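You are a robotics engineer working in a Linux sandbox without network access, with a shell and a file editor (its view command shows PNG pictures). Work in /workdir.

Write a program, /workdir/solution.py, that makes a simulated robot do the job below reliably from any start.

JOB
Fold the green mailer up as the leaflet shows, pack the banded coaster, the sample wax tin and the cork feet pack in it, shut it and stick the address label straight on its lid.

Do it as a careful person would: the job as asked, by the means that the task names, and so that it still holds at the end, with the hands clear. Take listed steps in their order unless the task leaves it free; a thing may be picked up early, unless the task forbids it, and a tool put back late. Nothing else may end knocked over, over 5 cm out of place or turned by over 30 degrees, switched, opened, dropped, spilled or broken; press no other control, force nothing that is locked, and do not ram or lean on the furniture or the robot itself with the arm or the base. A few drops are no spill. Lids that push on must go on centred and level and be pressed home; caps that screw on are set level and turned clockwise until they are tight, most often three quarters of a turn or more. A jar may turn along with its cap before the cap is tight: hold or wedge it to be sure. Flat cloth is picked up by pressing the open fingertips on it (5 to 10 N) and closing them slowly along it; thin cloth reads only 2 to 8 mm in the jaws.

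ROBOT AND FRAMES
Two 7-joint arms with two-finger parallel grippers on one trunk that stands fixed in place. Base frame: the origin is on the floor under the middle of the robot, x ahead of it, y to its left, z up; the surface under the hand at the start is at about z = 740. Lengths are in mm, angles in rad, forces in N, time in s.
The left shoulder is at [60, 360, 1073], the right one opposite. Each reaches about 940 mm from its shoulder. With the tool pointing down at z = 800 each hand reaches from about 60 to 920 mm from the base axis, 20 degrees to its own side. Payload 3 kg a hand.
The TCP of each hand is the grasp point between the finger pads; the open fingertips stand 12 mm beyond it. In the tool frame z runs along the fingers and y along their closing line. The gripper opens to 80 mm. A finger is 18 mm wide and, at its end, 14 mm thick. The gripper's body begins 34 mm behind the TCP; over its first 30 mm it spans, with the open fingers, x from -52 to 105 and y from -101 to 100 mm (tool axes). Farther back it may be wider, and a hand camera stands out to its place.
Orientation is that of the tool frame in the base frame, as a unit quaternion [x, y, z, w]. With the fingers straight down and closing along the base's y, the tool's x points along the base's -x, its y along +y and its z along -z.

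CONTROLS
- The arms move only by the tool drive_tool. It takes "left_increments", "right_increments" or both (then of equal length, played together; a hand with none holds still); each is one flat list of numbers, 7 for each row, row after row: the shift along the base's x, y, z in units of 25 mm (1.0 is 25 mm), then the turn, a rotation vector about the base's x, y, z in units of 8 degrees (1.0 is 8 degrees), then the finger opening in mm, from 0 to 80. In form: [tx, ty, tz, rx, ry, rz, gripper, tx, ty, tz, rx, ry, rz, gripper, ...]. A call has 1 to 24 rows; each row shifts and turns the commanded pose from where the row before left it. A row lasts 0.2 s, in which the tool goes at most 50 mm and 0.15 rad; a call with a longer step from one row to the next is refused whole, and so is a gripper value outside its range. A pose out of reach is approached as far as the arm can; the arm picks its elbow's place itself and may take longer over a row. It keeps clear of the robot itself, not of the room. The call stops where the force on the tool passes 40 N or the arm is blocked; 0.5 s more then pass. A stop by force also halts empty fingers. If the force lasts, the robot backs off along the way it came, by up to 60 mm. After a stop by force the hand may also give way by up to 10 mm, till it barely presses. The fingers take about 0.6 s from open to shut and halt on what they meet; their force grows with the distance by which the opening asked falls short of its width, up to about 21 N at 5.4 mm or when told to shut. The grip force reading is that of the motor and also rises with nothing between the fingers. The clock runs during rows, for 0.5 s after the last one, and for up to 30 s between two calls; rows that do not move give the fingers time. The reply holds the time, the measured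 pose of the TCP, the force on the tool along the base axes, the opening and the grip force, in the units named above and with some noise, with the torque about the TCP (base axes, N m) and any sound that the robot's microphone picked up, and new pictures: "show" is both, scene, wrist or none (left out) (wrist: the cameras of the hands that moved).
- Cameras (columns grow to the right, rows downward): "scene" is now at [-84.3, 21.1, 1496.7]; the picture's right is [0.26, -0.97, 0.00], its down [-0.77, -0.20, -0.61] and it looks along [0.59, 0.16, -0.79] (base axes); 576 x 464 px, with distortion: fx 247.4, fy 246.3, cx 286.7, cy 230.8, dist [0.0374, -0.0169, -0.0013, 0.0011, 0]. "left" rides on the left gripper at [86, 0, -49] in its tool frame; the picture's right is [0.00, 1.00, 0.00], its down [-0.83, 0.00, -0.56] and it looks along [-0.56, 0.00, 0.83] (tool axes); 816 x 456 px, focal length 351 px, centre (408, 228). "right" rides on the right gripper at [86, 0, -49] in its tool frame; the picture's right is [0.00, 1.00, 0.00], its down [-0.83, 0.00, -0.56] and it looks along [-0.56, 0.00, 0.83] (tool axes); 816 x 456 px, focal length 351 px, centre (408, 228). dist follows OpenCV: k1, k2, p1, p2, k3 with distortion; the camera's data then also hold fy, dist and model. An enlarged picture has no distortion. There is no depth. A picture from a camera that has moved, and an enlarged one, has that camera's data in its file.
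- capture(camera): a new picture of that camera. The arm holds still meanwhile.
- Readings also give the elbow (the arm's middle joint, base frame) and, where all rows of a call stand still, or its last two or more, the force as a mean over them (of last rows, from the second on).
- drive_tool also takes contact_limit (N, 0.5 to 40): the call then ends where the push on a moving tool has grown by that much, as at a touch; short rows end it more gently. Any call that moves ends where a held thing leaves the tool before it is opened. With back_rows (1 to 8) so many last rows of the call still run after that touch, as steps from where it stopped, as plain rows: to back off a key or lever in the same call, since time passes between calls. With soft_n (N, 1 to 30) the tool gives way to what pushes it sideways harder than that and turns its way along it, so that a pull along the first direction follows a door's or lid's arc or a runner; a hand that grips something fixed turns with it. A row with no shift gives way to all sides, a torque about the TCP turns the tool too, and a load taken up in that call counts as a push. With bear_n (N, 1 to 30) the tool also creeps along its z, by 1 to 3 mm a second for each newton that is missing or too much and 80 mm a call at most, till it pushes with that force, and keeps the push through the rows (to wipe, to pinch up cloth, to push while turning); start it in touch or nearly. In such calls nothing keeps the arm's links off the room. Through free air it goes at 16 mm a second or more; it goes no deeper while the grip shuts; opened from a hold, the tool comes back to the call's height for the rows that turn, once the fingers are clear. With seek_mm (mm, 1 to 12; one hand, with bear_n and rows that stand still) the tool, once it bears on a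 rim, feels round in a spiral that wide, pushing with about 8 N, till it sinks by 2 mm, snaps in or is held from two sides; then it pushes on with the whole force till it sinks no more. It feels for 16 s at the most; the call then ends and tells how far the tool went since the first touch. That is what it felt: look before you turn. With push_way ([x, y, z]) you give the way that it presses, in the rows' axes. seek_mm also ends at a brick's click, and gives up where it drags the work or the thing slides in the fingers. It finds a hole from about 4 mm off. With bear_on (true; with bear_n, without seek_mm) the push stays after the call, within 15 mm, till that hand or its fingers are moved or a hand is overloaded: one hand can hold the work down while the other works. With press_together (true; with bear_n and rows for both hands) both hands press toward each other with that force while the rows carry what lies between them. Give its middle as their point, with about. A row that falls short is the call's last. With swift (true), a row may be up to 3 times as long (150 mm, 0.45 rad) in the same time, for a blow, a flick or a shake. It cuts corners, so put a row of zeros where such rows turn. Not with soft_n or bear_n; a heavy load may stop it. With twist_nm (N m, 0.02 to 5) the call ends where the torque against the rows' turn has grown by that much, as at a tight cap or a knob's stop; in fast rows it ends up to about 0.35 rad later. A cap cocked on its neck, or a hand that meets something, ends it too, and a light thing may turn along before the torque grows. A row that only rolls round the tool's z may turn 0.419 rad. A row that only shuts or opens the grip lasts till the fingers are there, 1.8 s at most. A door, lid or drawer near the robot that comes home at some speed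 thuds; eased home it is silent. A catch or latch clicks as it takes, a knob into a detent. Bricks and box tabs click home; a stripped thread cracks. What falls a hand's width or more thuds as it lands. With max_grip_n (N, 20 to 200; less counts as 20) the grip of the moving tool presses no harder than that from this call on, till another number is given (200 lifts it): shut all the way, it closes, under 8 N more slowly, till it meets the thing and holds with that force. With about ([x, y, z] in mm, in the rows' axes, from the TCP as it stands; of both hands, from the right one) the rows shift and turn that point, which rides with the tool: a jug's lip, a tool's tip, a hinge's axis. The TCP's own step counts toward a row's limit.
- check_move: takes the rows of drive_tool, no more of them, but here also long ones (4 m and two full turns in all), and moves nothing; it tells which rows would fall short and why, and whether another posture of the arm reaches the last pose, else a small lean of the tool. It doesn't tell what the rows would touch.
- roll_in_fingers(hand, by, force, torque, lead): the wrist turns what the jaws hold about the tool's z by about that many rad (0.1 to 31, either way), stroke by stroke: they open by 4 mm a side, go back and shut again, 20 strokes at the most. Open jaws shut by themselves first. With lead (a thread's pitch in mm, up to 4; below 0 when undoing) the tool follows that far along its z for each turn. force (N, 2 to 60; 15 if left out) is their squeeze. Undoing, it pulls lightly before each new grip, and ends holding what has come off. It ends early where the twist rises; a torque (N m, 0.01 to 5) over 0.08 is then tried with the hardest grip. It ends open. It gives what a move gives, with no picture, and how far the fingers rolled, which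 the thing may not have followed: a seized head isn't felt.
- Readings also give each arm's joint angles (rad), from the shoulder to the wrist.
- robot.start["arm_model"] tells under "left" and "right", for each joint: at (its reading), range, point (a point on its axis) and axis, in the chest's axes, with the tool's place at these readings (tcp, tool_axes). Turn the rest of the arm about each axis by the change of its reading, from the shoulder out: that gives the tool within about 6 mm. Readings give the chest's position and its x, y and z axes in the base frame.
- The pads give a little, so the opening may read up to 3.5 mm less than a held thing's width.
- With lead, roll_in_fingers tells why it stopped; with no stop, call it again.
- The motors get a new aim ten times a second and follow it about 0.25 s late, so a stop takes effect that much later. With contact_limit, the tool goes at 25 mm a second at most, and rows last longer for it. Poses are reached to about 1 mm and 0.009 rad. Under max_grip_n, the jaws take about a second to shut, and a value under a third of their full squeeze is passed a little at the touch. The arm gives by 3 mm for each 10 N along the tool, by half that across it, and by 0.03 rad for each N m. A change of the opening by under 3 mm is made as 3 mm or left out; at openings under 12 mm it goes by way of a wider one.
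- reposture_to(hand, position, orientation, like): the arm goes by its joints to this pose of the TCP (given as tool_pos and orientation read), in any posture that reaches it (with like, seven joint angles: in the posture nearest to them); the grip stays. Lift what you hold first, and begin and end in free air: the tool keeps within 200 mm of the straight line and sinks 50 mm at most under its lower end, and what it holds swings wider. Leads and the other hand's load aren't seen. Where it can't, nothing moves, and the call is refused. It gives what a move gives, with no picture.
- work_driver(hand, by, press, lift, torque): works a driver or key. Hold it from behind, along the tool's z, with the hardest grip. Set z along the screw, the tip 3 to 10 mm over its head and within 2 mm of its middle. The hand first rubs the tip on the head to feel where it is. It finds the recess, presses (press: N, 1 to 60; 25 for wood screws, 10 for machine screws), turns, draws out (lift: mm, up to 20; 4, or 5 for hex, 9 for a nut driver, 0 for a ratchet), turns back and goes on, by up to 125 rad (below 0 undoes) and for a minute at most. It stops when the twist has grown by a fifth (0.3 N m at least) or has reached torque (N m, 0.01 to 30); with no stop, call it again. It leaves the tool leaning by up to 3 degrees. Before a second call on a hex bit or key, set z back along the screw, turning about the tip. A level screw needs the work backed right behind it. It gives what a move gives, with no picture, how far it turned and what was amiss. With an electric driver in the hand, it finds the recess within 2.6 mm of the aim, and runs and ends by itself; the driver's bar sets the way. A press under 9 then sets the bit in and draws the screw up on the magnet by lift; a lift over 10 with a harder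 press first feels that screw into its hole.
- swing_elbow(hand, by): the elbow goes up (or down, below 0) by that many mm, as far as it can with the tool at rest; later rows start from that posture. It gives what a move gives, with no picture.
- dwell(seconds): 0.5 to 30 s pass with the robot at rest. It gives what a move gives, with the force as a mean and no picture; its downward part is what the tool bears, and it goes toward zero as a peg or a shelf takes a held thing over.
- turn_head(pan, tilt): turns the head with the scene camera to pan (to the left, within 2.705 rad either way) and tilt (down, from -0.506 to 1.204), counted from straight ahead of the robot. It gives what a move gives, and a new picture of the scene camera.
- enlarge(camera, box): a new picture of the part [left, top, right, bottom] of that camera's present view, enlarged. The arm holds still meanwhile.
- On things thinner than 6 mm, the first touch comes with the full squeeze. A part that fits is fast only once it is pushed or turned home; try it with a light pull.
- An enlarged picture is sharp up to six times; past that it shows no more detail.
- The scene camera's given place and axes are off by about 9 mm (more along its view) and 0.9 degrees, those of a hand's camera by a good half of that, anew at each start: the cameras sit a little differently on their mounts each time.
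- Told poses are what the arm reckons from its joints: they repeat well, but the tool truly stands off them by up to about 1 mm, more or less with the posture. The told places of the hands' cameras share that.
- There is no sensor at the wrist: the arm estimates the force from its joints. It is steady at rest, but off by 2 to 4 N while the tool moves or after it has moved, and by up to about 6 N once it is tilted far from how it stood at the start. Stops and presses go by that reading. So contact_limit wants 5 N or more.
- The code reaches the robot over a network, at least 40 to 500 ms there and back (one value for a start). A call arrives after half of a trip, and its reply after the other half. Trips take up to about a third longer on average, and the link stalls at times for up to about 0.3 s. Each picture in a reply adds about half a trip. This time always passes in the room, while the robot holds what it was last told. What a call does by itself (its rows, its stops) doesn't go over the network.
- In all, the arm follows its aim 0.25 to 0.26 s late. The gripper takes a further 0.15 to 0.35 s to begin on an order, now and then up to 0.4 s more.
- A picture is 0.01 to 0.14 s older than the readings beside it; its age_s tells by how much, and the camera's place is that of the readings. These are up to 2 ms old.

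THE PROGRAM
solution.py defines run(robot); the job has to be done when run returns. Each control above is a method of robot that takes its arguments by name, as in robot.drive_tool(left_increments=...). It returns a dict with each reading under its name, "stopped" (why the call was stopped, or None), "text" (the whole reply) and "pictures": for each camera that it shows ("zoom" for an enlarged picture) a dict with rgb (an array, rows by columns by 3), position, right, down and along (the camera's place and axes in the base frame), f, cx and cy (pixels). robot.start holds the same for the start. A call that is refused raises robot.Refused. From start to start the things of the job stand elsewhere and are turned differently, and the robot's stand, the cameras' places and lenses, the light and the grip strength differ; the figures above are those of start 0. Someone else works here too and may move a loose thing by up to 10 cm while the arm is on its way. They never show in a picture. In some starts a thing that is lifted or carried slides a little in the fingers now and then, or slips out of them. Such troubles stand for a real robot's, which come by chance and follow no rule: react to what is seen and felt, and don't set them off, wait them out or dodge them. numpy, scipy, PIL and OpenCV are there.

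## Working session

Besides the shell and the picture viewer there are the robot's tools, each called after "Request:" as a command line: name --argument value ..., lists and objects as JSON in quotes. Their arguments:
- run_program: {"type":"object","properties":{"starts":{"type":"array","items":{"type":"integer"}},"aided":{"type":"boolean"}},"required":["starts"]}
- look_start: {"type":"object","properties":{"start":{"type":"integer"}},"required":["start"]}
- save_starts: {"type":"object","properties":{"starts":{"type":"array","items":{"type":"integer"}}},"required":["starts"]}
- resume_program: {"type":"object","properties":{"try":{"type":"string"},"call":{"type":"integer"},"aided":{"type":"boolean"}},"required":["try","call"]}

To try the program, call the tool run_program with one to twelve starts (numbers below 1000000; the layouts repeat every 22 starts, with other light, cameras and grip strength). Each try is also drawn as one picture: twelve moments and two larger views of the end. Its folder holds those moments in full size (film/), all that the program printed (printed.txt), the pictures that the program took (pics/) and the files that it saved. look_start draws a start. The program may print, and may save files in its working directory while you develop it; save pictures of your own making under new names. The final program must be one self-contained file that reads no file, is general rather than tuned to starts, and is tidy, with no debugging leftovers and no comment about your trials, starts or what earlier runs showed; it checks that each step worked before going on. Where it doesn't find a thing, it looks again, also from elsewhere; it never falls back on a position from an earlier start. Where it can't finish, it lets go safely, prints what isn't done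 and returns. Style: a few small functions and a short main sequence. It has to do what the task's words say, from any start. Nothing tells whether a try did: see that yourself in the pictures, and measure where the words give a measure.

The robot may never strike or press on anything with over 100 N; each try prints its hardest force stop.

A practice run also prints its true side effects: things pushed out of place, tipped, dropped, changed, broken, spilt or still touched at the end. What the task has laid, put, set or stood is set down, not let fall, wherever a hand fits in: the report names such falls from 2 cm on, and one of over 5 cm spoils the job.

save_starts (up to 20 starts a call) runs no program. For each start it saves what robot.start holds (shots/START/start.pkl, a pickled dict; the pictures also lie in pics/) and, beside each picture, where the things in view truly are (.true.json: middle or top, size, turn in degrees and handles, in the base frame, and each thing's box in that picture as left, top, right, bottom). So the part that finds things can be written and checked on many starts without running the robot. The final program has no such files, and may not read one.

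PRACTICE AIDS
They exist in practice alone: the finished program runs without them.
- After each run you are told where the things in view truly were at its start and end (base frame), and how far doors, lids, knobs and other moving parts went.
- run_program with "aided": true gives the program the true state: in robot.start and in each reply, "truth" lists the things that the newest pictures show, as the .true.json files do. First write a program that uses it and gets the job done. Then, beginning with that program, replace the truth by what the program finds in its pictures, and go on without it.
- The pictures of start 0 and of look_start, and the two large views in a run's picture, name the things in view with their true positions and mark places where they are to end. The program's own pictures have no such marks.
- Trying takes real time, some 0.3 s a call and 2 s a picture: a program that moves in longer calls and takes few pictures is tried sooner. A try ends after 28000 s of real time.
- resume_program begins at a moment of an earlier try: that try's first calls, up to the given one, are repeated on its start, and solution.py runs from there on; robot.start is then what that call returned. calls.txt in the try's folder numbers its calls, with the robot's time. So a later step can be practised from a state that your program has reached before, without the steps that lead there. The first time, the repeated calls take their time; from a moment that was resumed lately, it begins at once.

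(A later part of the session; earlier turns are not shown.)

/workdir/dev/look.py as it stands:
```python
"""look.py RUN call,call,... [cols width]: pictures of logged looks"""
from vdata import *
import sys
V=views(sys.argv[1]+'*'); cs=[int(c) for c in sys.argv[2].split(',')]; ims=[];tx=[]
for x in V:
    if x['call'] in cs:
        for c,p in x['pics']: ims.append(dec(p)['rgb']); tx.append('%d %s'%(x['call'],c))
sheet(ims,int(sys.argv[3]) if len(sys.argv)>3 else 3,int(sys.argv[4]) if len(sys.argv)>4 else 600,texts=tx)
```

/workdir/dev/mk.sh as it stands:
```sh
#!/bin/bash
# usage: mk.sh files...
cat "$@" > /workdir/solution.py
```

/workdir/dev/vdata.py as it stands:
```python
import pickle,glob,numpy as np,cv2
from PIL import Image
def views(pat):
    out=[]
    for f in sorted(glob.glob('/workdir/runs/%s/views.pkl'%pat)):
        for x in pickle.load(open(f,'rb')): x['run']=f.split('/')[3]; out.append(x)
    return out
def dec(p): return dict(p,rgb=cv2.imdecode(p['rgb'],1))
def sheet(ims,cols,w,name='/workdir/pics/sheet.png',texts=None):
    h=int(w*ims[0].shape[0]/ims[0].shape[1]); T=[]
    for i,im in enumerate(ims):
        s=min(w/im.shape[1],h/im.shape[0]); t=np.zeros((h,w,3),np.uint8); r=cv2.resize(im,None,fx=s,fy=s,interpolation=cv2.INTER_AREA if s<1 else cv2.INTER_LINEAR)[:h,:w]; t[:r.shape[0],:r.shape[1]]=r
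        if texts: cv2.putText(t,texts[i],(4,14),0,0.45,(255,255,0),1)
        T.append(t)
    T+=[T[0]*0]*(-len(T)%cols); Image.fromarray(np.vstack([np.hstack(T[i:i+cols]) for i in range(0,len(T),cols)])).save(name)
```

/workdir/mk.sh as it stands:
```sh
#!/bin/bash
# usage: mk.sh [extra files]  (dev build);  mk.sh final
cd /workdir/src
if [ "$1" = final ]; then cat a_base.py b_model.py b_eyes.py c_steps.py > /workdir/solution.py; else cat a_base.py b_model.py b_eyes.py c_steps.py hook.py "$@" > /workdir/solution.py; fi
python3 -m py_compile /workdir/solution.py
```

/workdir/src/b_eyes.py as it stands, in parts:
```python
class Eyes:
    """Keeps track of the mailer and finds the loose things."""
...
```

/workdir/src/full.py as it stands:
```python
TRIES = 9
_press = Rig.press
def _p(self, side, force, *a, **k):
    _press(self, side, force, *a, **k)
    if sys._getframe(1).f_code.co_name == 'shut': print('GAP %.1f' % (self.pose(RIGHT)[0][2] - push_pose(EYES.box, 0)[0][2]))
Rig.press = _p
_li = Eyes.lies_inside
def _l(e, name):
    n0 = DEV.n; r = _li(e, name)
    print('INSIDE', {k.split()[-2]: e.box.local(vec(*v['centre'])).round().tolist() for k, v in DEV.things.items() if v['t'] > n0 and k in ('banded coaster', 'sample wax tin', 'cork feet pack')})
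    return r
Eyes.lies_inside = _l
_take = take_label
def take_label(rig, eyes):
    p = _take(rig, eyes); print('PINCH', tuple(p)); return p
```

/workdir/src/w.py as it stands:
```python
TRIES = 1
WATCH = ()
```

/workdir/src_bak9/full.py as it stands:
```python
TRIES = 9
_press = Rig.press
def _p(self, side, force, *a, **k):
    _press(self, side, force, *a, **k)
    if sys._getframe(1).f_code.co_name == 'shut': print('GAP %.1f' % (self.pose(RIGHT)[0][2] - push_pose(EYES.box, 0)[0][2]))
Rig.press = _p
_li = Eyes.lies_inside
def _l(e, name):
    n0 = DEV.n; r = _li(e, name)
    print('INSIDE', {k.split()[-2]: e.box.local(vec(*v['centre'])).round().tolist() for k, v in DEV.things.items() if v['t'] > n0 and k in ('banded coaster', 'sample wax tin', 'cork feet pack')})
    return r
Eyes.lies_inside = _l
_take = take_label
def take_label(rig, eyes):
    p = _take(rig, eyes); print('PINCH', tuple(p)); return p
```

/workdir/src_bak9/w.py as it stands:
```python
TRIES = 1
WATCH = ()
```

Request:
resume_program --try "154_start281" --call 92 --aided true

```text
start 281: the program ran to its end; ended at 296 s after 61 calls; force stops 0; side effects: none; picture: runs/158_start281/film.png
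truly, at the start (base frame, mm): green mailer middle [462.0, 85.0, 741.0], turned -79.0 degrees; banded coaster middle [580.0, 380.0, 791.0], turned -90.0 degrees; green mailer inside top [466.0, 86.0, 743.0], turned -79.0 degrees; sample wax tin middle [648.0, 497.0, 748.0], turned -39.0 degrees; cork feet pack middle [694.0, 353.0, 748.0], turned 112.0 degrees; address label middle [489.0, -304.0, 815.0], turned -71.0 degrees; green mailer right back ear middle [581.0, -23.0, 741.0], turned to 0.0 degrees (shut 90.0, open 0.0); green mailer right inner wall middle [502.0, -121.0, 741.0], turned to 0.0 degrees (shut 90.0, open 0.0); mailer leaflet middle [758.0, -301.0, 873.0], turned -91.0 degrees; green mailer right wall top middle [495.0, -86.0, 741.0], turned to 0.0 degrees (shut 90.0, open 0.0); green mailer right lid wing middle [675.0, 7.0, 741.0], turned to 0.0 degrees (shut 90.0, open 0.0); green mailer right outer wall middle [488.0, -49.0, 741.0], turned to 0.0 degrees (shut 90.0, open 0.0); coaster stand middle [580.0, 380.0, 748.0], turned -128.0 degrees; label feeder middle [514.0, -295.0, 777.0], turned -71.0 degrees; green mailer left inner wall middle [421.0, 291.0, 741.0], turned to 0.0 degrees (shut 90.0, open 0.0); green mailer back wall middle [558.0, 104.0, 741.0], turned to -0.0 degrees (shut 90.0, open 0.0)
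truly, at the end (base frame, mm): green mailer middle [484.0, 60.0, 741.0], turned -90.0 degrees; banded coaster middle [580.0, 380.0, 791.0], turned -90.0 degrees; green mailer inside top [488.0, 60.0, 743.0], turned -90.0 degrees; sample wax tin middle [648.0, 497.0, 748.0], turned -39.0 degrees; cork feet pack middle [694.0, 353.0, 748.0], turned 112.0 degrees; address label middle [489.0, -304.0, 815.0], turned -71.0 degrees; rod pad middle [397.0, 800.0, 759.0], turned -90.0 degrees
truly, parts that move: green mailer right back ear turns from 90 (shut) to 0 (open) degrees: 0 at the start, 0 to 0.2 on the way, 0.2 at the end; green mailer right inner wall turns from 90 (shut) to 0 (open) degrees: 0 at the start, 0 to 0 on the way, -0 at the end; green mailer right wall top turns from 90 (shut) to 0 (open) degrees: 0 at the start, 0 to 0 on the way, -0 at the end; green mailer right lid wing turns from 90 (shut) to 0 (open) degrees: 0 at the start, 0 to 0.2 on the way, 0.2 at the end; green mailer right outer wall turns from 90 (shut) to 0 (open) degrees: 0 at the start, 0 to 2 on the way, 0.3 at the end; green mailer left inner wall turns from 90 (shut) to 0 (open) degrees: 0 at the start, 0 to 0 on the way, -0 at the end; green mailer back wall turns from 90 (shut) to 0 (open) degrees: -0 at the start, -0 to 64 on the way, 62.8 at the end; green mailer front wall turns from 90 (shut) to 0 (open) degrees: 121.8 at the start, 56.8 to 121.8 on the way, 69.8 at the end
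```

```bash
cd /workdir; cut -f1 runs/158_start281/log.txt | grep -v '^~' | cut -c1-200; cd dev; python3 look.py 158_start281 $(grep -E '^@.* find' ../runs/158_start281/log.txt | cut -d' ' -f1 | tr -d @ | paste -sd,) 3 520
```

```text
CLINGS True | BW=63.9 FW=65.5 | [493, 64, 760] -90.0 16 L [ 1 -1  1] 0.0/30 R [1 0 0] 56.3/0
CLINGS False | BW=63.9 FW=57.8 | [479, 64, 741] -90.0 0 L [2 0 1] 0.0/31 R [1 1 0] 56.3/0
@15  locate at [480.48, 63.91, -90.31] err [ 0.1  1.5 -0.3] mis 0 FW=58 BW=65  
@16  find coaster [580.  380.5] -128 err [0.  0.5] 0.0 score [0.88]
@20  find tin [648. 497.] -90 err [0. 0.] 39.0 score [0.77]
@24  find cork [693.3 352.9] -158 err [-0.7 -0.1] 0.0 score [0.76]
@28  find label [ 489.2 -303.7] -71 err [0.2 0.3] -0.5 score [0.79]
STEP 2 call 32 t=230 fold_ears 
@34 fold_ears/hold_front locate at [478.97, 63.83, -90.37] err [ 0.5 -0.1 -0.1] mis 8 FW58 BW64  
@38 fold_ears locate at [480.59, 61.52, -90.59] err [ 0.7 -0.4 -0.1] mis 0 FW77 BW63  
CLINGS False | BW=62.8 FW=69.8 LBE=89 LFE=85.6 | [484, 60, 741] -90.0 0 L [-2  2  2] 0.0/31 R [0 0 1] 35.8/0
@60 fold_ears locate at [484.25, 59.27, -89.79] err [0.7 0.2 0.2] mis 0 FW=58 BW=64  
END t=296 calls=61
```

View /workdir/pics/sheet.png

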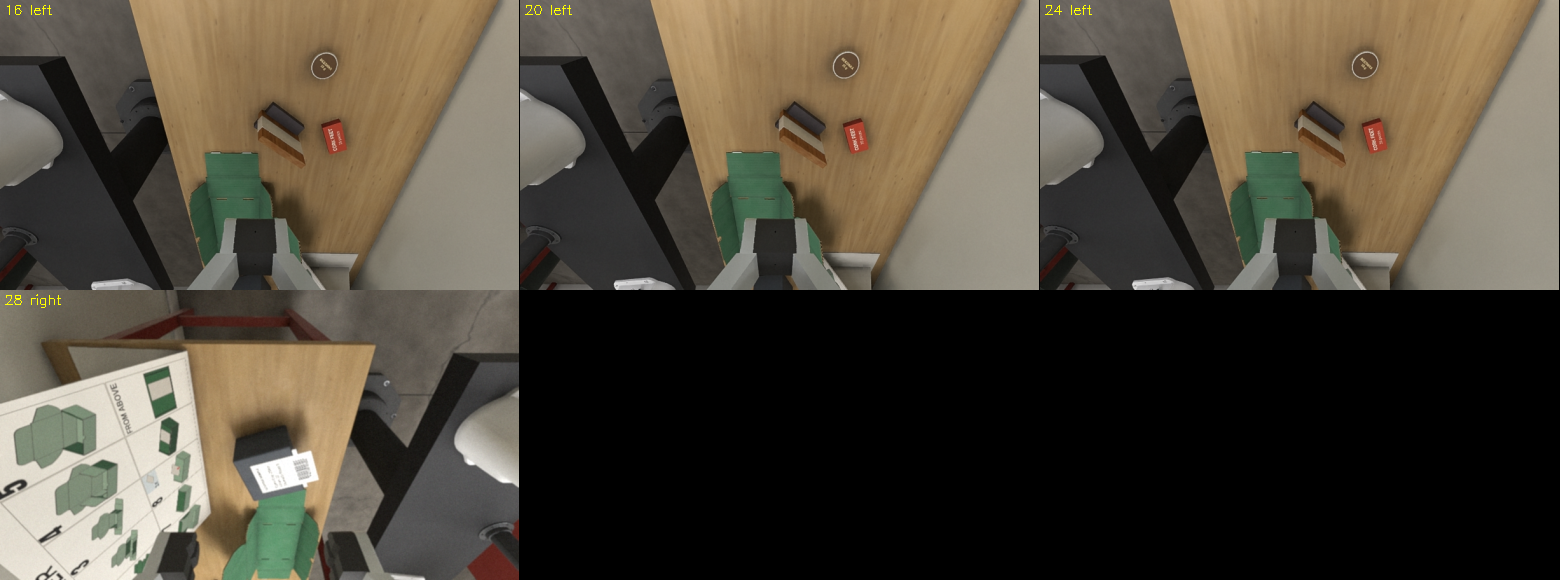

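```bash
cd /workdir; cat >> src/full.py <<'E'
_cl = Eyes.clings
def _c(e, side):
    r = _cl(e, side)
    if r: print('CLINGS', DEV.calls)
    return r
Eyes.clings = _c
E
./mk.sh w.py full.py
```

```text
(no output)
```

Request:
run_program --starts '[286,287,288,289,290,291,292,293,294,295,296,297]'

```text
start 286: the program ran to its end; ended at 1063 s after 500 calls; force stops 0; side effects: none; picture: runs/159_start286/film.png
truly, at the start (base frame, mm): green mailer middle [469.0, 180.0, 741.0], turned -64.0 degrees; banded coaster middle [320.0, 432.0, 791.0], turned -90.0 degrees; green mailer inside top [473.0, 182.0, 743.0], turned -64.0 degrees; sample wax tin middle [639.0, 539.0, 748.0], turned -21.0 degrees; cork feet pack middle [426.0, 489.0, 748.0], turned -139.0 degrees; address label middle [408.0, -210.0, 815.0], turned -100.0 degrees; coaster stand middle [320.0, 432.0, 748.0], turned -54.0 degrees; green mailer right front ear middle [440.0, 22.0, 741.0], turned to -0.0 degrees (shut 90.0, open 0.0); green mailer left inner wall middle [376.0, 368.0, 741.0], turned to 0.0 degrees (shut 90.0, open 0.0); green mailer left wall top middle [392.0, 336.0, 741.0], turned to 0.0 degrees (shut 90.0, open 0.0); green mailer front wall middle [382.0, 137.0, 741.0], turned to 0.0 degrees (shut 90.0, open 0.0); green mailer left back ear middle [498.0, 338.0, 741.0], turned to 0.0 degrees (shut 90.0, open 0.0); green mailer right outer wall middle [530.0, 57.0, 741.0], turned to 0.0 degrees (shut 90.0, open 0.0); green mailer left outer wall middle [408.0, 303.0, 741.0], turned to 0.0 degrees (shut 90.0, open 0.0); green mailer right wall top middle [546.0, 24.0, 741.0], turned to 0.0 degrees (shut 90.0, open 0.0); green mailer right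 inner wall middle [562.0, -9.0, 741.0], turned to 0.0 degrees (shut 90.0, open 0.0)
truly, at the end (base frame, mm): green mailer middle [499.0, 102.0, 741.0], turned -88.0 degrees; address label middle [499.0, 105.0, 808.0], turned -87.0 degrees; coaster stand middle [320.0, 432.0, 748.0], turned -54.0 degrees
truly, parts that move: green mailer right front ear turns from 90 (shut) to 0 (open) degrees: -0 at the start, -0.1 to 151 on the way, 89.6 at the end; green mailer left inner wall turns from 90 (shut) to 0 (open) degrees: 0 at the start, 0 to 103.5 on the way, 89.4 at the end; green mailer left wall top turns from 90 (shut) to 0 (open) degrees: 0 at the start, 0 to 98.5 on the way, 90 at the end; green mailer front wall turns from 90 (shut) to 0 (open) degrees: 0 at the start, -23.9 to 120.9 on the way, 89.4 at the end; green mailer left back ear turns from 90 (shut) to 0 (open) degrees: 0 at the start, 0 to 154.4 on the way, 89.6 at the end; green mailer right outer wall turns from 90 (shut) to 0 (open) degrees: 0 at the start, -0.2 to 90.4 on the way, 89.6 at the end; green mailer left outer wall turns from 90 (shut) to 0 (open) degrees: 0 at the start, 0 to 90.3 on the way, 89.6 at the end; green mailer right wall top turns from 90 (shut) to 0 (open) degrees: 0 at the start, 0 to 94.9 on the way, 91.2 at the end

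start 287: the program ran to its end; ended at 1004 s after 495 calls; force stops 0; side effects: none; picture: runs/159_start287/film.png
truly, at the start (base frame, mm): green mailer middle [410.0, 85.0, 741.0], turned -99.0 degrees; banded coaster middle [322.0, 318.0, 791.0], turned -90.0 degrees; green mailer inside top [414.0, 84.0, 743.0], turned -99.0 degrees; sample wax tin middle [341.0, 425.0, 748.0], turned -175.0 degrees; cork feet pack middle [503.0, 432.0, 748.0], turned 126.0 degrees; address label middle [426.0, -325.0, 815.0], turned -77.0 degrees; green mailer left inner wall middle [443.0, 292.0, 741.0], turned to 0.0 degrees (shut 90.0, open 0.0); coaster stand middle [322.0, 318.0, 748.0], turned -80.0 degrees; green mailer left wall top middle [437.0, 257.0, 741.0], turned to 0.0 degrees (shut 90.0, open 0.0); green mailer right outer wall middle [389.0, -50.0, 741.0], turned to 0.0 degrees (shut 90.0, open 0.0); green mailer right wall top middle [383.0, -87.0, 741.0], turned to 0.0 degrees (shut 90.0, open 0.0); green mailer right back ear middle [485.0, -57.0, 741.0], turned to 0.0 degrees (shut 90.0, open 0.0); green mailer right inner wall middle [378.0, -123.0, 741.0], turned to 0.0 degrees (shut 90.0, open 0.0); green mailer right front ear middle [295.0, -27.0, 741.0], turned to -0.0 degrees (shut 90.0, open 0.0); small gauge middle [457.0, 748.0, 768.0], turned -90.0 degrees; green mailer left outer wall middle [432.0, 220.0, 741.0], turned to 0.0 degrees (shut 90.0, open 0.0)
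truly, at the end (base frame, mm): green mailer middle [517.0, 67.0, 741.0], turned -87.0 degrees; address label middle [516.0, 65.0, 808.0], turned -86.0 degrees; small gauge middle [457.0, 748.0, 768.0], turned -90.0 degrees; label feeder middle [451.0, -319.0, 777.0], turned -77.0 degrees; coaster stand middle [322.0, 318.0, 748.0], turned -80.0 degrees
truly, parts that move: green mailer left inner wall turns from 90 (shut) to 0 (open) degrees: 0 at the start, 0 to 108.5 on the way, 90.1 at the end; green mailer left wall top turns from 90 (shut) to 0 (open) degrees: 0 at the start, 0 to 98.5 on the way, 89.3 at the end; green mailer right outer wall turns from 90 (shut) to 0 (open) degrees: 0 at the start, -2.2 to 90.5 on the way, 89.6 at the end; green mailer right wall top turns from 90 (shut) to 0 (open) degrees: 0 at the start, 0 to 87.9 on the way, 85.1 at the end; green mailer right back ear turns from 90 (shut) to 0 (open) degrees: 0 at the start, 0 to 155.1 on the way, 89.6 at the end; green mailer right inner wall turns from 90 (shut) to 0 (open) degrees: 0 at the start, 0 to 131.2 on the way, 94.3 at the end; green mailer right front ear turns from 90 (shut) to 0 (open) degrees: -0 at the start, -0 to 148.4 on the way, 89.6 at the end; green mailer left outer wall turns from 90 (shut) to 0 (open) degrees: 0 at the start, -1.7 to 90.4 on the way, 89.6 at the end

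start 288: the program ran to its end; ended at 999 s after 580 calls; force stops 1, the hardest at 40 N; side effects: none; picture: runs/159_start288/film.png
truly, at the start (base frame, mm): green mailer middle [491.0, 54.0, 741.0], turned -98.0 degrees; banded coaster middle [525.0, 348.0, 791.0], turned -90.0 degrees; green mailer inside top [495.0, 53.0, 743.0], turned -98.0 degrees; sample wax tin middle [662.0, 256.0, 748.0], turned -100.0 degrees; cork feet pack middle [572.0, 501.0, 748.0], turned 42.0 degrees; address label middle [445.0, -299.0, 815.0], turned -97.0 degrees; green mailer right outer wall middle [471.0, -82.0, 741.0], turned to 0.0 degrees (shut 90.0, open 0.0); green mailer left inner wall middle [520.0, 262.0, 741.0], turned to 0.0 degrees (shut 90.0, open 0.0); coaster stand middle [525.0, 348.0, 748.0], turned -113.0 degrees; green mailer right wall top middle [466.0, -118.0, 741.0], turned to 0.0 degrees (shut 90.0, open 0.0); green mailer left wall top middle [515.0, 226.0, 741.0], turned to 0.0 degrees (shut 90.0, open 0.0); green mailer right back ear middle [568.0, -87.0, 741.0], turned to 0.0 degrees (shut 90.0, open 0.0); green mailer right inner wall middle [461.0, -154.0, 741.0], turned to 0.0 degrees (shut 90.0, open 0.0); green mailer left front ear middle [414.0, 195.0, 741.0], turned to -0.0 degrees (shut 90.0, open 0.0); green mailer right front ear middle [377.0, -60.0, 741.0], turned to -0.0 degrees (shut 90.0, open 0.0); green mailer left outer wall middle [510.0, 189.0, 741.0], turned to 0.0 degrees (shut 90.0, open 0.0)
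truly, at the end (base frame, mm): green mailer middle [495.0, 17.0, 741.0], turned -88.0 degrees; address label middle [494.0, 15.0, 808.0], turned -88.0 degrees; rod pad middle [397.0, 750.0, 759.0], turned -90.0 degrees
truly, parts that move: green mailer right outer wall turns from 90 (shut) to 0 (open) degrees: 0 at the start, -2.2 to 90.4 on the way, 89.6 at the end; green mailer left inner wall turns from 90 (shut) to 0 (open) degrees: 0 at the start, 0 to 103.4 on the way, 89.1 at the end; green mailer right wall top turns from 90 (shut) to 0 (open) degrees: 0 at the start, 0 to 87.5 on the way, 84.9 at the end; green mailer left wall top turns from 90 (shut) to 0 (open) degrees: 0 at the start, 0 to 98.5 on the way, 90.2 at the end; green mailer right back ear turns from 90 (shut) to 0 (open) degrees: 0 at the start, 0 to 155.1 on the way, 89.6 at the end; green mailer right inner wall turns from 90 (shut) to 0 (open) degrees: 0 at the start, 0 to 130.4 on the way, 94.5 at the end; green mailer left front ear turns from 90 (shut) to 0 (open) degrees: -0 at the start, -0 to 148.6 on the way, 89.6 at the end; green mailer right front ear turns from 90 (shut) to 0 (open) degrees: -0 at the start, -0 to 152.3 on the way, 89.6 at the end

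start 289: the program ran to its end; ended at 874 s after 497 calls; force stops 0; side effects: none; picture: runs/159_start289/film.png
truly, at the start (base frame, mm): green mailer middle [497.0, -46.0, 741.0], turned -65.0 degrees; banded coaster middle [434.0, 243.0, 791.0], turned -90.0 degrees; green mailer inside top [500.0, -44.0, 743.0], turned -65.0 degrees; sample wax tin middle [462.0, 342.0, 748.0], turned -66.0 degrees; cork feet pack middle [631.0, 312.0, 748.0], turned -113.0 degrees; address label middle [555.0, -417.0, 815.0], turned -112.0 degrees; green mailer right outer wall middle [555.0, -170.0, 741.0], turned to 0.0 degrees (shut 90.0, open 0.0); green mailer right wall top middle [571.0, -203.0, 741.0], turned to 0.0 degrees (shut 90.0, open 0.0); green mailer right front ear middle [465.0, -203.0, 741.0], turned to -0.0 degrees (shut 90.0, open 0.0); green mailer right inner wall middle [587.0, -236.0, 741.0], turned to 0.0 degrees (shut 90.0, open 0.0); green mailer right back ear middle [639.0, -121.0, 741.0], turned to 0.0 degrees (shut 90.0, open 0.0); green mailer front wall middle [409.0, -88.0, 741.0], turned to 0.0 degrees (shut 90.0, open 0.0); green mailer left lid wing middle [622.0, 143.0, 741.0], turned to 0.0 degrees (shut 90.0, open 0.0); green mailer back wall middle [585.0, -4.0, 741.0], turned to -0.0 degrees (shut 90.0, open 0.0); coaster stand middle [434.0, 243.0, 748.0], turned -110.0 degrees; green mailer left back ear middle [529.0, 112.0, 741.0], turned to 0.0 degrees (shut 90.0, open 0.0)
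truly, at the end (base frame, mm): green mailer middle [498.0, -70.0, 741.0], turned -90.0 degrees; address label middle [498.0, -71.0, 808.0], turned -90.0 degrees; rod pad middle [397.0, 650.0, 759.0], turned -90.0 degrees; small gauge middle [557.0, 648.0, 768.0], turned -90.0 degrees; nut board middle [487.0, 708.0, 750.0], turned -90.0 degrees; label feeder middle [580.0, -427.0, 777.0], turned -112.0 degrees
truly, parts that move: green mailer right outer wall turns from 90 (shut) to 0 (open) degrees: 0 at the start, -2.1 to 90.4 on the way, 89.6 at the end; green mailer right wall top turns from 90 (shut) to 0 (open) degrees: 0 at the start, 0 to 94.9 on the way, 91.2 at the end; green mailer right front ear turns from 90 (shut) to 0 (open) degrees: -0 at the start, -0 to 150.8 on the way, 89.6 at the end; green mailer right inner wall turns from 90 (shut) to 0 (open) degrees: 0 at the start, 0 to 127.7 on the way, 88.2 at the end; green mailer right back ear turns from 90 (shut) to 0 (open) degrees: 0 at the start, 0 to 154.9 on the way, 89.6 at the end; green mailer front wall turns from 90 (shut) to 0 (open) degrees: 0 at the start, -26.1 to 118.9 on the way, 89.4 at the end; green mailer left lid wing turns from 90 (shut) to 0 (open) degrees: 0 at the start, -1.5 to 152.1 on the way, 89.2 at the end; green mailer back wall turns from 90 (shut) to 0 (open) degrees: -0 at the start, -0 to 137.4 on the way, 90.6 at the end

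start 290: the program ran to its end; ended at 1054 s after 533 calls; force stops 2, the hardest at 40 N; side effects: none; picture: runs/159_start290/film.png
truly, at the start (base frame, mm): green mailer middle [387.0, 52.0, 741.0], turned -81.0 degrees; banded coaster middle [392.0, 387.0, 791.0], turned -90.0 degrees; green mailer inside top [391.0, 52.0, 743.0], turned -81.0 degrees; sample wax tin middle [553.0, 413.0, 748.0], turned 11.0 degrees; cork feet pack middle [515.0, 297.0, 748.0], turned 0.0 degrees; address label middle [443.0, -344.0, 815.0], turned -120.0 degrees; green mailer right lid wing middle [598.0, -33.0, 741.0], turned to 0.0 degrees (shut 90.0, open 0.0); green mailer tuck flap middle [669.0, 97.0, 741.0], turned to -0.0 degrees (shut 90.0, open 0.0); green mailer lid middle [578.0, 83.0, 741.0], turned to -0.0 degrees (shut 90.0, open 0.0); green mailer right back ear middle [503.0, -60.0, 741.0], turned to 0.0 degrees (shut 90.0, open 0.0); coaster stand middle [392.0, 387.0, 748.0], turned -64.0 degrees; green mailer back wall middle [484.0, 67.0, 741.0], turned to -0.0 degrees (shut 90.0, open 0.0); green mailer left lid wing middle [560.0, 198.0, 741.0], turned to 0.0 degrees (shut 90.0, open 0.0); green mailer left back ear middle [462.0, 194.0, 741.0], turned to 0.0 degrees (shut 90.0, open 0.0); green mailer left inner wall middle [354.0, 259.0, 741.0], turned to 0.0 degrees (shut 90.0, open 0.0); mailer leaflet middle [673.0, -351.0, 873.0], turned -88.0 degrees
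truly, at the end (base frame, mm): green mailer middle [490.0, 18.0, 741.0], turned -89.0 degrees; address label middle [489.0, 20.0, 808.0], turned -89.0 degrees; small gauge middle [457.0, 748.0, 768.0], turned -90.0 degrees; coaster stand middle [392.0, 388.0, 748.0], turned -64.0 degrees; label feeder middle [466.0, -357.0, 777.0], turned -120.0 degrees
truly, parts that move: green mailer right lid wing turns from 90 (shut) to 0 (open) degrees: 0 at the start, -1.5 to 152.8 on the way, 89.4 at the end; green mailer tuck flap turns from 90 (shut) to 0 (open) degrees: -0 at the start, -0.8 to 119.9 on the way, 88.1 at the end; green mailer lid turns from 90 (shut) to 0 (open) degrees: -0 at the start, -8.3 to 91.5 on the way, 91.5 at the end; green mailer right back ear turns from 90 (shut) to 0 (open) degrees: 0 at the start, 0 to 155.3 on the way, 89.6 at the end; green mailer back wall turns from 90 (shut) to 0 (open) degrees: -0 at the start, -0 to 136.6 on the way, 90.6 at the end; green mailer left lid wing turns from 90 (shut) to 0 (open) degrees: 0 at the start, -1.8 to 150.7 on the way, 89.1 at the end; green mailer left back ear turns from 90 (shut) to 0 (open) degrees: 0 at the start, 0 to 154.4 on the way, 89.6 at the end; green mailer left inner wall turns from 90 (shut) to 0 (open) degrees: 0 at the start, 0 to 105.9 on the way, 89.3 at the end

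start 291: the program ran to its end; ended at 921 s after 507 calls; force stops 0; side effects: none; picture: runs/159_start291/film.png
truly, at the start (base frame, mm): green mailer middle [527.0, -107.0, 741.0], turned -69.0 degrees; banded coaster middle [553.0, 321.0, 791.0], turned -90.0 degrees; green mailer inside top [531.0, -106.0, 743.0], turned -69.0 degrees; sample wax tin middle [553.0, 146.0, 748.0], turned 117.0 degrees; cork feet pack middle [635.0, 195.0, 748.0], turned -90.0 degrees; address label middle [499.0, -471.0, 815.0], turned -102.0 degrees; green mailer left inner wall middle [450.0, 88.0, 741.0], turned to 0.0 degrees (shut 90.0, open 0.0); green mailer left wall top middle [464.0, 55.0, 741.0], turned to 0.0 degrees (shut 90.0, open 0.0); green mailer left back ear middle [570.0, 48.0, 741.0], turned to 0.0 degrees (shut 90.0, open 0.0); coaster stand middle [553.0, 321.0, 748.0], turned -91.0 degrees; green mailer left outer wall middle [477.0, 20.0, 741.0], turned to 0.0 degrees (shut 90.0, open 0.0); green mailer right outer wall middle [578.0, -235.0, 741.0], turned to 0.0 degrees (shut 90.0, open 0.0); green mailer right front ear middle [485.0, -262.0, 741.0], turned to -0.0 degrees (shut 90.0, open 0.0); green mailer right wall top middle [591.0, -269.0, 741.0], turned to 0.0 degrees (shut 90.0, open 0.0); green mailer left lid wing middle [665.0, 73.0, 741.0], turned to 0.0 degrees (shut 90.0, open 0.0); green mailer front wall middle [437.0, -143.0, 741.0], turned to 0.0 degrees (shut 90.0, open 0.0)
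truly, at the end (base frame, mm): green mailer middle [484.0, -45.0, 741.0], turned -89.0 degrees; address label middle [484.0, -44.0, 808.0], turned -89.0 degrees; rod pad middle [397.0, 650.0, 759.0], turned -90.0 degrees; label feeder middle [525.0, -477.0, 777.0], turned -101.0 degrees; small gauge middle [557.0, 648.0, 768.0], turned -90.0 degrees; nut board middle [487.0, 708.0, 750.0], turned -90.0 degrees
truly, parts that move: green mailer left inner wall turns from 90 (shut) to 0 (open) degrees: 0 at the start, 0 to 105.1 on the way, 89.1 at the end; green mailer left wall top turns from 90 (shut) to 0 (open) degrees: 0 at the start, 0 to 98.4 on the way, 90.3 at the end; green mailer left back ear turns from 90 (shut) to 0 (open) degrees: 0 at the start, 0 to 152.7 on the way, 89.6 at the end; green mailer left outer wall turns from 90 (shut) to 0 (open) degrees: 0 at the start, -2.3 to 90.4 on the way, 89.6 at the end; green mailer right outer wall turns from 90 (shut) to 0 (open) degrees: 0 at the start, -1.4 to 90.4 on the way, 89.6 at the end; green mailer right front ear turns from 90 (shut) to 0 (open) degrees: -0 at the start, -0 to 150.9 on the way, 89.6 at the end; green mailer right wall top turns from 90 (shut) to 0 (open) degrees: 0 at the start, 0 to 90 on the way, 86.7 at the end; green mailer left lid wing turns from 90 (shut) to 0 (open) degrees: 0 at the start, -1.9 to 148.5 on the way, 89.1 at the end

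start 292: the program ran to its end; ended at 998 s after 497 calls; force stops 0; side effects: none; picture: runs/159_start292/film.png
truly, at the start (base frame, mm): green mailer middle [411.0, 77.0, 741.0], turned -110.0 degrees; banded coaster middle [441.0, 392.0, 791.0], turned 0.0 degrees; green mailer inside top [414.0, 76.0, 743.0], turned -110.0 degrees; sample wax tin middle [311.0, 281.0, 748.0], turned 62.0 degrees; cork feet pack middle [730.0, 258.0, 748.0], turned -16.0 degrees; address label middle [445.0, -346.0, 815.0], turned -95.0 degrees; green mailer left inner wall middle [483.0, 275.0, 741.0], turned to 0.0 degrees (shut 90.0, open 0.0); coaster stand middle [441.0, 392.0, 748.0], turned -77.0 degrees; green mailer left wall top middle [470.0, 240.0, 741.0], turned to 0.0 degrees (shut 90.0, open 0.0); green mailer left outer wall middle [458.0, 206.0, 741.0], turned to 0.0 degrees (shut 90.0, open 0.0); green mailer left front ear middle [364.0, 231.0, 741.0], turned to -0.0 degrees (shut 90.0, open 0.0); green mailer tuck flap middle [679.0, -21.0, 741.0], turned to -0.0 degrees (shut 90.0, open 0.0); green mailer right lid wing middle [553.0, -100.0, 741.0], turned to 0.0 degrees (shut 90.0, open 0.0); mailer leaflet middle [665.0, -353.0, 873.0], turned -87.0 degrees; green mailer left back ear middle [545.0, 165.0, 741.0], turned to 0.0 degrees (shut 90.0, open 0.0); green mailer lid middle [592.0, 11.0, 741.0], turned to -0.0 degrees (shut 90.0, open 0.0)
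truly, at the end (base frame, mm): green mailer middle [524.0, 54.0, 741.0], turned -89.0 degrees; address label middle [522.0, 54.0, 808.0], turned -88.0 degrees; small gauge middle [457.0, 748.0, 768.0], turned -90.0 degrees; coaster stand middle [441.0, 392.0, 748.0], turned -77.0 degrees; label feeder middle [471.0, -348.0, 777.0], turned -95.0 degrees
truly, parts that move: green mailer left inner wall turns from 90 (shut) to 0 (open) degrees: 0 at the start, 0 to 107.1 on the way, 89.8 at the end; green mailer left wall top turns from 90 (shut) to 0 (open) degrees: 0 at the start, 0 to 98.4 on the way, 89.6 at the end; green mailer left outer wall turns from 90 (shut) to 0 (open) degrees: 0 at the start, 0 to 89.9 on the way, 89.6 at the end; green mailer left front ear turns from 90 (shut) to 0 (open) degrees: -0 at the start, -0 to 149.1 on the way, 89.6 at the end; green mailer tuck flap turns from 90 (shut) to 0 (open) degrees: -0 at the start, -0.8 to 114.3 on the way, 88.1 at the end; green mailer right lid wing turns from 90 (shut) to 0 (open) degrees: 0 at the start, -1.4 to 152.3 on the way, 89.9 at the end; green mailer left back ear turns from 90 (shut) to 0 (open) degrees: 0 at the start, 0 to 154.8 on the way, 89.6 at the end; green mailer lid turns from 90 (shut) to 0 (open) degrees: -0 at the start, -9.7 to 91.5 on the way, 91.5 at the end

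start 293: the program ran to its end; ended at 922 s after 500 calls; force stops 0; side effects: none; picture: runs/159_start293/film.png
truly, at the start (base frame, mm): green mailer middle [489.0, 59.0, 741.0], turned -64.0 degrees; banded coaster middle [512.0, 380.0, 791.0], turned -90.0 degrees; green mailer inside top [492.0, 61.0, 743.0], turned -64.0 degrees; sample wax tin middle [748.0, 360.0, 748.0], turned -171.0 degrees; cork feet pack middle [472.0, 540.0, 748.0], turned 27.0 degrees; address label middle [499.0, -302.0, 815.0], turned -59.0 degrees; coaster stand middle [512.0, 380.0, 748.0], turned -91.0 degrees; green mailer right wall top middle [566.0, -97.0, 741.0], turned to 0.0 degrees (shut 90.0, open 0.0); green mailer right outer wall middle [550.0, -64.0, 741.0], turned to 0.0 degrees (shut 90.0, open 0.0); green mailer right front ear middle [460.0, -99.0, 741.0], turned to -0.0 degrees (shut 90.0, open 0.0); green mailer right inner wall middle [582.0, -129.0, 741.0], turned to 0.0 degrees (shut 90.0, open 0.0); green mailer left inner wall middle [395.0, 247.0, 741.0], turned to 0.0 degrees (shut 90.0, open 0.0); label feeder middle [522.0, -289.0, 777.0], turned -59.0 degrees; green mailer left wall top middle [411.0, 215.0, 741.0], turned to 0.0 degrees (shut 90.0, open 0.0); green mailer left back ear middle [517.0, 217.0, 741.0], turned to 0.0 degrees (shut 90.0, open 0.0); green mailer right back ear middle [632.0, -13.0, 741.0], turned to 0.0 degrees (shut 90.0, open 0.0)
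truly, at the end (base frame, mm): green mailer middle [527.0, 50.0, 741.0], turned -90.0 degrees; address label middle [527.0, 50.0, 808.0], turned -90.0 degrees; rod pad middle [397.0, 800.0, 759.0], turned -90.0 degrees
truly, parts that move: green mailer right wall top turns from 90 (shut) to 0 (open) degrees: 0 at the start, 0 to 92.1 on the way, 88.8 at the end; green mailer right outer wall turns from 90 (shut) to 0 (open) degrees: 0 at the start, -2.1 to 90.4 on the way, 89.6 at the end; green mailer right front ear turns from 90 (shut) to 0 (open) degrees: -0 at the start, -0 to 151.2 on the way, 89.6 at the end; green mailer right inner wall turns from 90 (shut) to 0 (open) degrees: 0 at the start, 0 to 128 on the way, 90.6 at the end; green mailer left inner wall turns from 90 (shut) to 0 (open) degrees: 0 at the start, -0.1 to 104.8 on the way, 89.6 at the end; green mailer left wall top turns from 90 (shut) to 0 (open) degrees: 0 at the start, 0 to 98.5 on the way, 89.8 at the end; green mailer left back ear turns from 90 (shut) to 0 (open) degrees: 0 at the start, 0 to 153.6 on the way, 89.6 at the end; green mailer right back ear turns from 90 (shut) to 0 (open) degrees: 0 at the start, 0 to 154.6 on the way, 89.6 at the end

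start 294: the program ran to its end; ended at 1058 s after 512 calls; force stops 1, the hardest at 40 N; side effects: none; picture: runs/159_start294/film.png
truly, at the start (base frame, mm): green mailer middle [521.0, -11.0, 741.0], turned -75.0 degrees; banded coaster middle [477.0, 285.0, 791.0], turned 0.0 degrees; green mailer inside top [524.0, -10.0, 743.0], turned -75.0 degrees; sample wax tin middle [613.0, 237.0, 748.0], turned -112.0 degrees; cork feet pack middle [812.0, 240.0, 748.0], turned 109.0 degrees; address label middle [443.0, -394.0, 815.0], turned -124.0 degrees; green mailer right wall top middle [567.0, -179.0, 741.0], turned to 0.0 degrees (shut 90.0, open 0.0); green mailer right outer wall middle [557.0, -143.0, 741.0], turned to 0.0 degrees (shut 90.0, open 0.0); green mailer right front ear middle [462.0, -161.0, 741.0], turned to -0.0 degrees (shut 90.0, open 0.0); green mailer right inner wall middle [577.0, -214.0, 741.0], turned to 0.0 degrees (shut 90.0, open 0.0); green mailer right back ear middle [648.0, -110.0, 741.0], turned to 0.0 degrees (shut 90.0, open 0.0); green mailer front wall middle [427.0, -37.0, 741.0], turned to 0.0 degrees (shut 90.0, open 0.0); green mailer left back ear middle [579.0, 138.0, 741.0], turned to 0.0 degrees (shut 90.0, open 0.0); coaster stand middle [477.0, 285.0, 748.0], turned -102.0 degrees; green mailer left lid wing middle [677.0, 153.0, 741.0], turned to 0.0 degrees (shut 90.0, open 0.0); green mailer left inner wall middle [464.0, 191.0, 741.0], turned to 0.0 degrees (shut 90.0, open 0.0)
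truly, at the end (base frame, mm): green mailer middle [488.0, -35.0, 741.0], turned -89.0 degrees; address label middle [485.0, -33.0, 808.0], turned -89.0 degrees; rod pad middle [397.0, 700.0, 759.0], turned -90.0 degrees; label feeder middle [464.0, -409.0, 777.0], turned -123.0 degrees; small gauge middle [557.0, 698.0, 768.0], turned -90.0 degrees
truly, parts that move: green mailer right wall top turns from 90 (shut) to 0 (open) degrees: 0 at the start, 0 to 89.5 on the way, 85.7 at the end; green mailer right outer wall turns from 90 (shut) to 0 (open) degrees: 0 at the start, -2.1 to 90.4 on the way, 89.6 at the end; green mailer right front ear turns from 90 (shut) to 0 (open) degrees: -0 at the start, -0 to 146.7 on the way, 89.6 at the end; green mailer right inner wall turns from 90 (shut) to 0 (open) degrees: 0 at the start, 0 to 129.9 on the way, 93.6 at the end; green mailer right back ear turns from 90 (shut) to 0 (open) degrees: 0 at the start, 0 to 155.8 on the way, 89.6 at the end; green mailer front wall turns from 90 (shut) to 0 (open) degrees: 0 at the start, -26.6 to 118.9 on the way, 89.4 at the end; green mailer left back ear turns from 90 (shut) to 0 (open) degrees: 0 at the start, 0 to 154.2 on the way, 89.6 at the end; green mailer left lid wing turns from 90 (shut) to 0 (open) degrees: 0 at the start, 0 to 154.8 on the way, 90.6 at the end

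start 295: the program ran to its end; ended at 892 s after 506 calls; force stops 0; side effects: none; picture: runs/159_start295/film.png
truly, at the start (base frame, mm): green mailer middle [404.0, 36.0, 741.0], turned -80.0 degrees; banded coaster middle [400.0, 398.0, 791.0], turned -90.0 degrees; green mailer inside top [408.0, 37.0, 743.0], turned -80.0 degrees; sample wax tin middle [706.0, 224.0, 748.0], turned 0.0 degrees; cork feet pack middle [719.0, 389.0, 748.0], turned 110.0 degrees; address label middle [516.0, -325.0, 815.0], turned -77.0 degrees; coaster stand middle [400.0, 398.0, 748.0], turned -97.0 degrees; green mailer left inner wall middle [367.0, 243.0, 741.0], turned to 0.0 degrees (shut 90.0, open 0.0); green mailer left wall top middle [374.0, 208.0, 741.0], turned to 0.0 degrees (shut 90.0, open 0.0); green mailer left back ear middle [476.0, 180.0, 741.0], turned to 0.0 degrees (shut 90.0, open 0.0); green mailer left outer wall middle [380.0, 171.0, 741.0], turned to 0.0 degrees (shut 90.0, open 0.0); green mailer right lid wing middle [615.0, -45.0, 741.0], turned to 0.0 degrees (shut 90.0, open 0.0); mailer leaflet middle [732.0, -348.0, 873.0], turned -90.0 degrees; green mailer right back ear middle [521.0, -74.0, 741.0], turned to 0.0 degrees (shut 90.0, open 0.0); green mailer left lid wing middle [575.0, 185.0, 741.0], turned to 0.0 degrees (shut 90.0, open 0.0); green mailer left front ear middle [287.0, 147.0, 741.0], turned to -0.0 degrees (shut 90.0, open 0.0)
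truly, at the end (base frame, mm): green mailer middle [491.0, 9.0, 741.0], turned -90.0 degrees; address label middle [492.0, 7.0, 808.0], turned -90.0 degrees; rod pad middle [347.0, 750.0, 759.0], turned -90.0 degrees; coaster stand middle [400.0, 398.0, 748.0], turned -97.0 degrees; small gauge middle [507.0, 748.0, 768.0], turned -90.0 degrees
truly, parts that move: green mailer left inner wall turns from 90 (shut) to 0 (open) degrees: 0 at the start, -0.1 to 106.4 on the way, 89.5 at the end; green mailer left wall top turns from 90 (shut) to 0 (open) degrees: 0 at the start, 0 to 98.3 on the way, 89.9 at the end; green mailer left back ear turns from 90 (shut) to 0 (open) degrees: 0 at the start, 0 to 154.6 on the way, 89.6 at the end; green mailer left outer wall turns from 90 (shut) to 0 (open) degrees: 0 at the start, 0 to 90.4 on the way, 89.6 at the end; green mailer right lid wing turns from 90 (shut) to 0 (open) degrees: 0 at the start, -1.8 to 152.6 on the way, 89.4 at the end; green mailer right back ear turns from 90 (shut) to 0 (open) degrees: 0 at the start, 0 to 154.3 on the way, 89.6 at the end; green mailer left lid wing turns from 90 (shut) to 0 (open) degrees: 0 at the start, -0.5 to 155 on the way, 91 at the end; green mailer left front ear turns from 90 (shut) to 0 (open) degrees: -0 at the start, -0 to 148.8 on the way, 89.6 at the end

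start 296: the program ran to its end; ended at 905 s after 500 calls; force stops 0; side effects: none; picture: runs/159_start296/film.png
truly, at the start (base frame, mm): green mailer middle [556.0, -48.0, 741.0], turned -72.0 degrees; banded coaster middle [490.0, 275.0, 791.0], turned -90.0 degrees; green mailer inside top [560.0, -47.0, 743.0], turned -72.0 degrees; sample wax tin middle [720.0, 340.0, 748.0], turned 175.0 degrees; cork feet pack middle [725.0, 265.0, 748.0], turned -153.0 degrees; address label middle [527.0, -386.0, 815.0], turned -78.0 degrees; coaster stand middle [490.0, 275.0, 748.0], turned -84.0 degrees; green mailer right outer wall middle [598.0, -179.0, 741.0], turned to 0.0 degrees (shut 90.0, open 0.0); green mailer right wall top middle [609.0, -214.0, 741.0], turned to 0.0 degrees (shut 90.0, open 0.0); green mailer left inner wall middle [492.0, 152.0, 741.0], turned to 0.0 degrees (shut 90.0, open 0.0); green mailer right back ear middle [687.0, -141.0, 741.0], turned to 0.0 degrees (shut 90.0, open 0.0); green mailer right inner wall middle [620.0, -248.0, 741.0], turned to 0.0 degrees (shut 90.0, open 0.0); green mailer left back ear middle [609.0, 104.0, 741.0], turned to 0.0 degrees (shut 90.0, open 0.0); green mailer left lid wing middle [706.0, 123.0, 741.0], turned to 0.0 degrees (shut 90.0, open 0.0); green mailer left wall top middle [503.0, 117.0, 741.0], turned to 0.0 degrees (shut 90.0, open 0.0); green mailer right front ear middle [504.0, -200.0, 741.0], turned to -0.0 degrees (shut 90.0, open 0.0)
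truly, at the end (base frame, mm): green mailer middle [495.0, -20.0, 741.0], turned -89.0 degrees; address label middle [494.0, -20.0, 808.0], turned -89.0 degrees; rod pad middle [447.0, 700.0, 759.0], turned -90.0 degrees; label feeder middle [553.0, -381.0, 777.0], turned -78.0 degrees
truly, parts that move: green mailer right outer wall turns from 90 (shut) to 0 (open) degrees: 0 at the start, -1.8 to 90.4 on the way, 89.6 at the end; green mailer right wall top turns from 90 (shut) to 0 (open) degrees: 0 at the start, 0 to 88.7 on the way, 85.4 at the end; green mailer left inner wall turns from 90 (shut) to 0 (open) degrees: 0 at the start, 0 to 108.3 on the way, 89.9 at the end; green mailer right back ear turns from 90 (shut) to 0 (open) degrees: 0 at the start, 0 to 154.5 on the way, 89.6 at the end; green mailer right inner wall turns from 90 (shut) to 0 (open) degrees: 0 at the start, 0 to 129.7 on the way, 93.9 at the end; green mailer left back ear turns from 90 (shut) to 0 (open) degrees: 0 at the start, 0 to 154.4 on the way, 89.6 at the end; green mailer left lid wing turns from 90 (shut) to 0 (open) degrees: 0 at the start, -1.1 to 155.2 on the way, 90.3 at the end; green mailer left wall top turns from 90 (shut) to 0 (open) degrees: 0 at the start, 0 to 98.4 on the way, 89.5 at the end

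start 297: the program ran to its end; ended at 891 s after 493 calls; force stops 0; side effects: none; picture: runs/159_start297/film.png
truly, at the start (base frame, mm): green mailer middle [512.0, -66.0, 741.0], turned -75.0 degrees; banded coaster middle [560.0, 291.0, 791.0], turned -90.0 degrees; green mailer inside top [516.0, -65.0, 743.0], turned -75.0 degrees; sample wax tin middle [700.0, 230.0, 748.0], turned 117.0 degrees; cork feet pack middle [837.0, 168.0, 748.0], turned -4.0 degrees; address label middle [531.0, -405.0, 815.0], turned -114.0 degrees; coaster stand middle [560.0, 291.0, 748.0], turned -65.0 degrees; green mailer right outer wall middle [548.0, -199.0, 741.0], turned to 0.0 degrees (shut 90.0, open 0.0); green mailer right wall top middle [557.0, -234.0, 741.0], turned to 0.0 degrees (shut 90.0, open 0.0); green mailer left inner wall middle [458.0, 137.0, 741.0], turned to 0.0 degrees (shut 90.0, open 0.0); green mailer right back ear middle [638.0, -166.0, 741.0], turned to 0.0 degrees (shut 90.0, open 0.0); green mailer right inner wall middle [567.0, -269.0, 741.0], turned to 0.0 degrees (shut 90.0, open 0.0); green mailer left wall top middle [467.0, 101.0, 741.0], turned to 0.0 degrees (shut 90.0, open 0.0); green mailer right front ear middle [453.0, -216.0, 741.0], turned to -0.0 degrees (shut 90.0, open 0.0); green mailer left back ear middle [572.0, 83.0, 741.0], turned to 0.0 degrees (shut 90.0, open 0.0); green mailer left outer wall middle [477.0, 66.0, 741.0], turned to 0.0 degrees (shut 90.0, open 0.0)
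truly, at the end (base frame, mm): green mailer middle [506.0, -30.0, 741.0], turned -89.0 degrees; address label middle [504.0, -29.0, 808.0], turned -89.0 degrees; rod pad middle [447.0, 650.0, 759.0], turned -90.0 degrees; label feeder middle [555.0, -416.0, 777.0], turned -114.0 degrees
truly, parts that move: green mailer right outer wall turns from 90 (shut) to 0 (open) degrees: 0 at the start, -1.9 to 90.4 on the way, 89.6 at the end; green mailer right wall top turns from 90 (shut) to 0 (open) degrees: 0 at the start, 0 to 92.6 on the way, 88.8 at the end; green mailer left inner wall turns from 90 (shut) to 0 (open) degrees: 0 at the start, -4.3 to 106.9 on the way, 89.9 at the end; green mailer right back ear turns from 90 (shut) to 0 (open) degrees: 0 at the start, 0 to 155.5 on the way, 89.6 at the end; green mailer right inner wall turns from 90 (shut) to 0 (open) degrees: 0 at the start, 0 to 128.9 on the way, 90.6 at the end; green mailer left wall top turns from 90 (shut) to 0 (open) degrees: 0 at the start, -5.4 to 98.4 on the way, 89.5 at the end; green mailer right front ear turns from 90 (shut) to 0 (open) degrees: -0 at the start, -0.3 to 148 on the way, 89.6 at the end; green mailer left back ear turns from 90 (shut) to 0 (open) degrees: 0 at the start, 0 to 153.6 on the way, 89.6 at the end
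```

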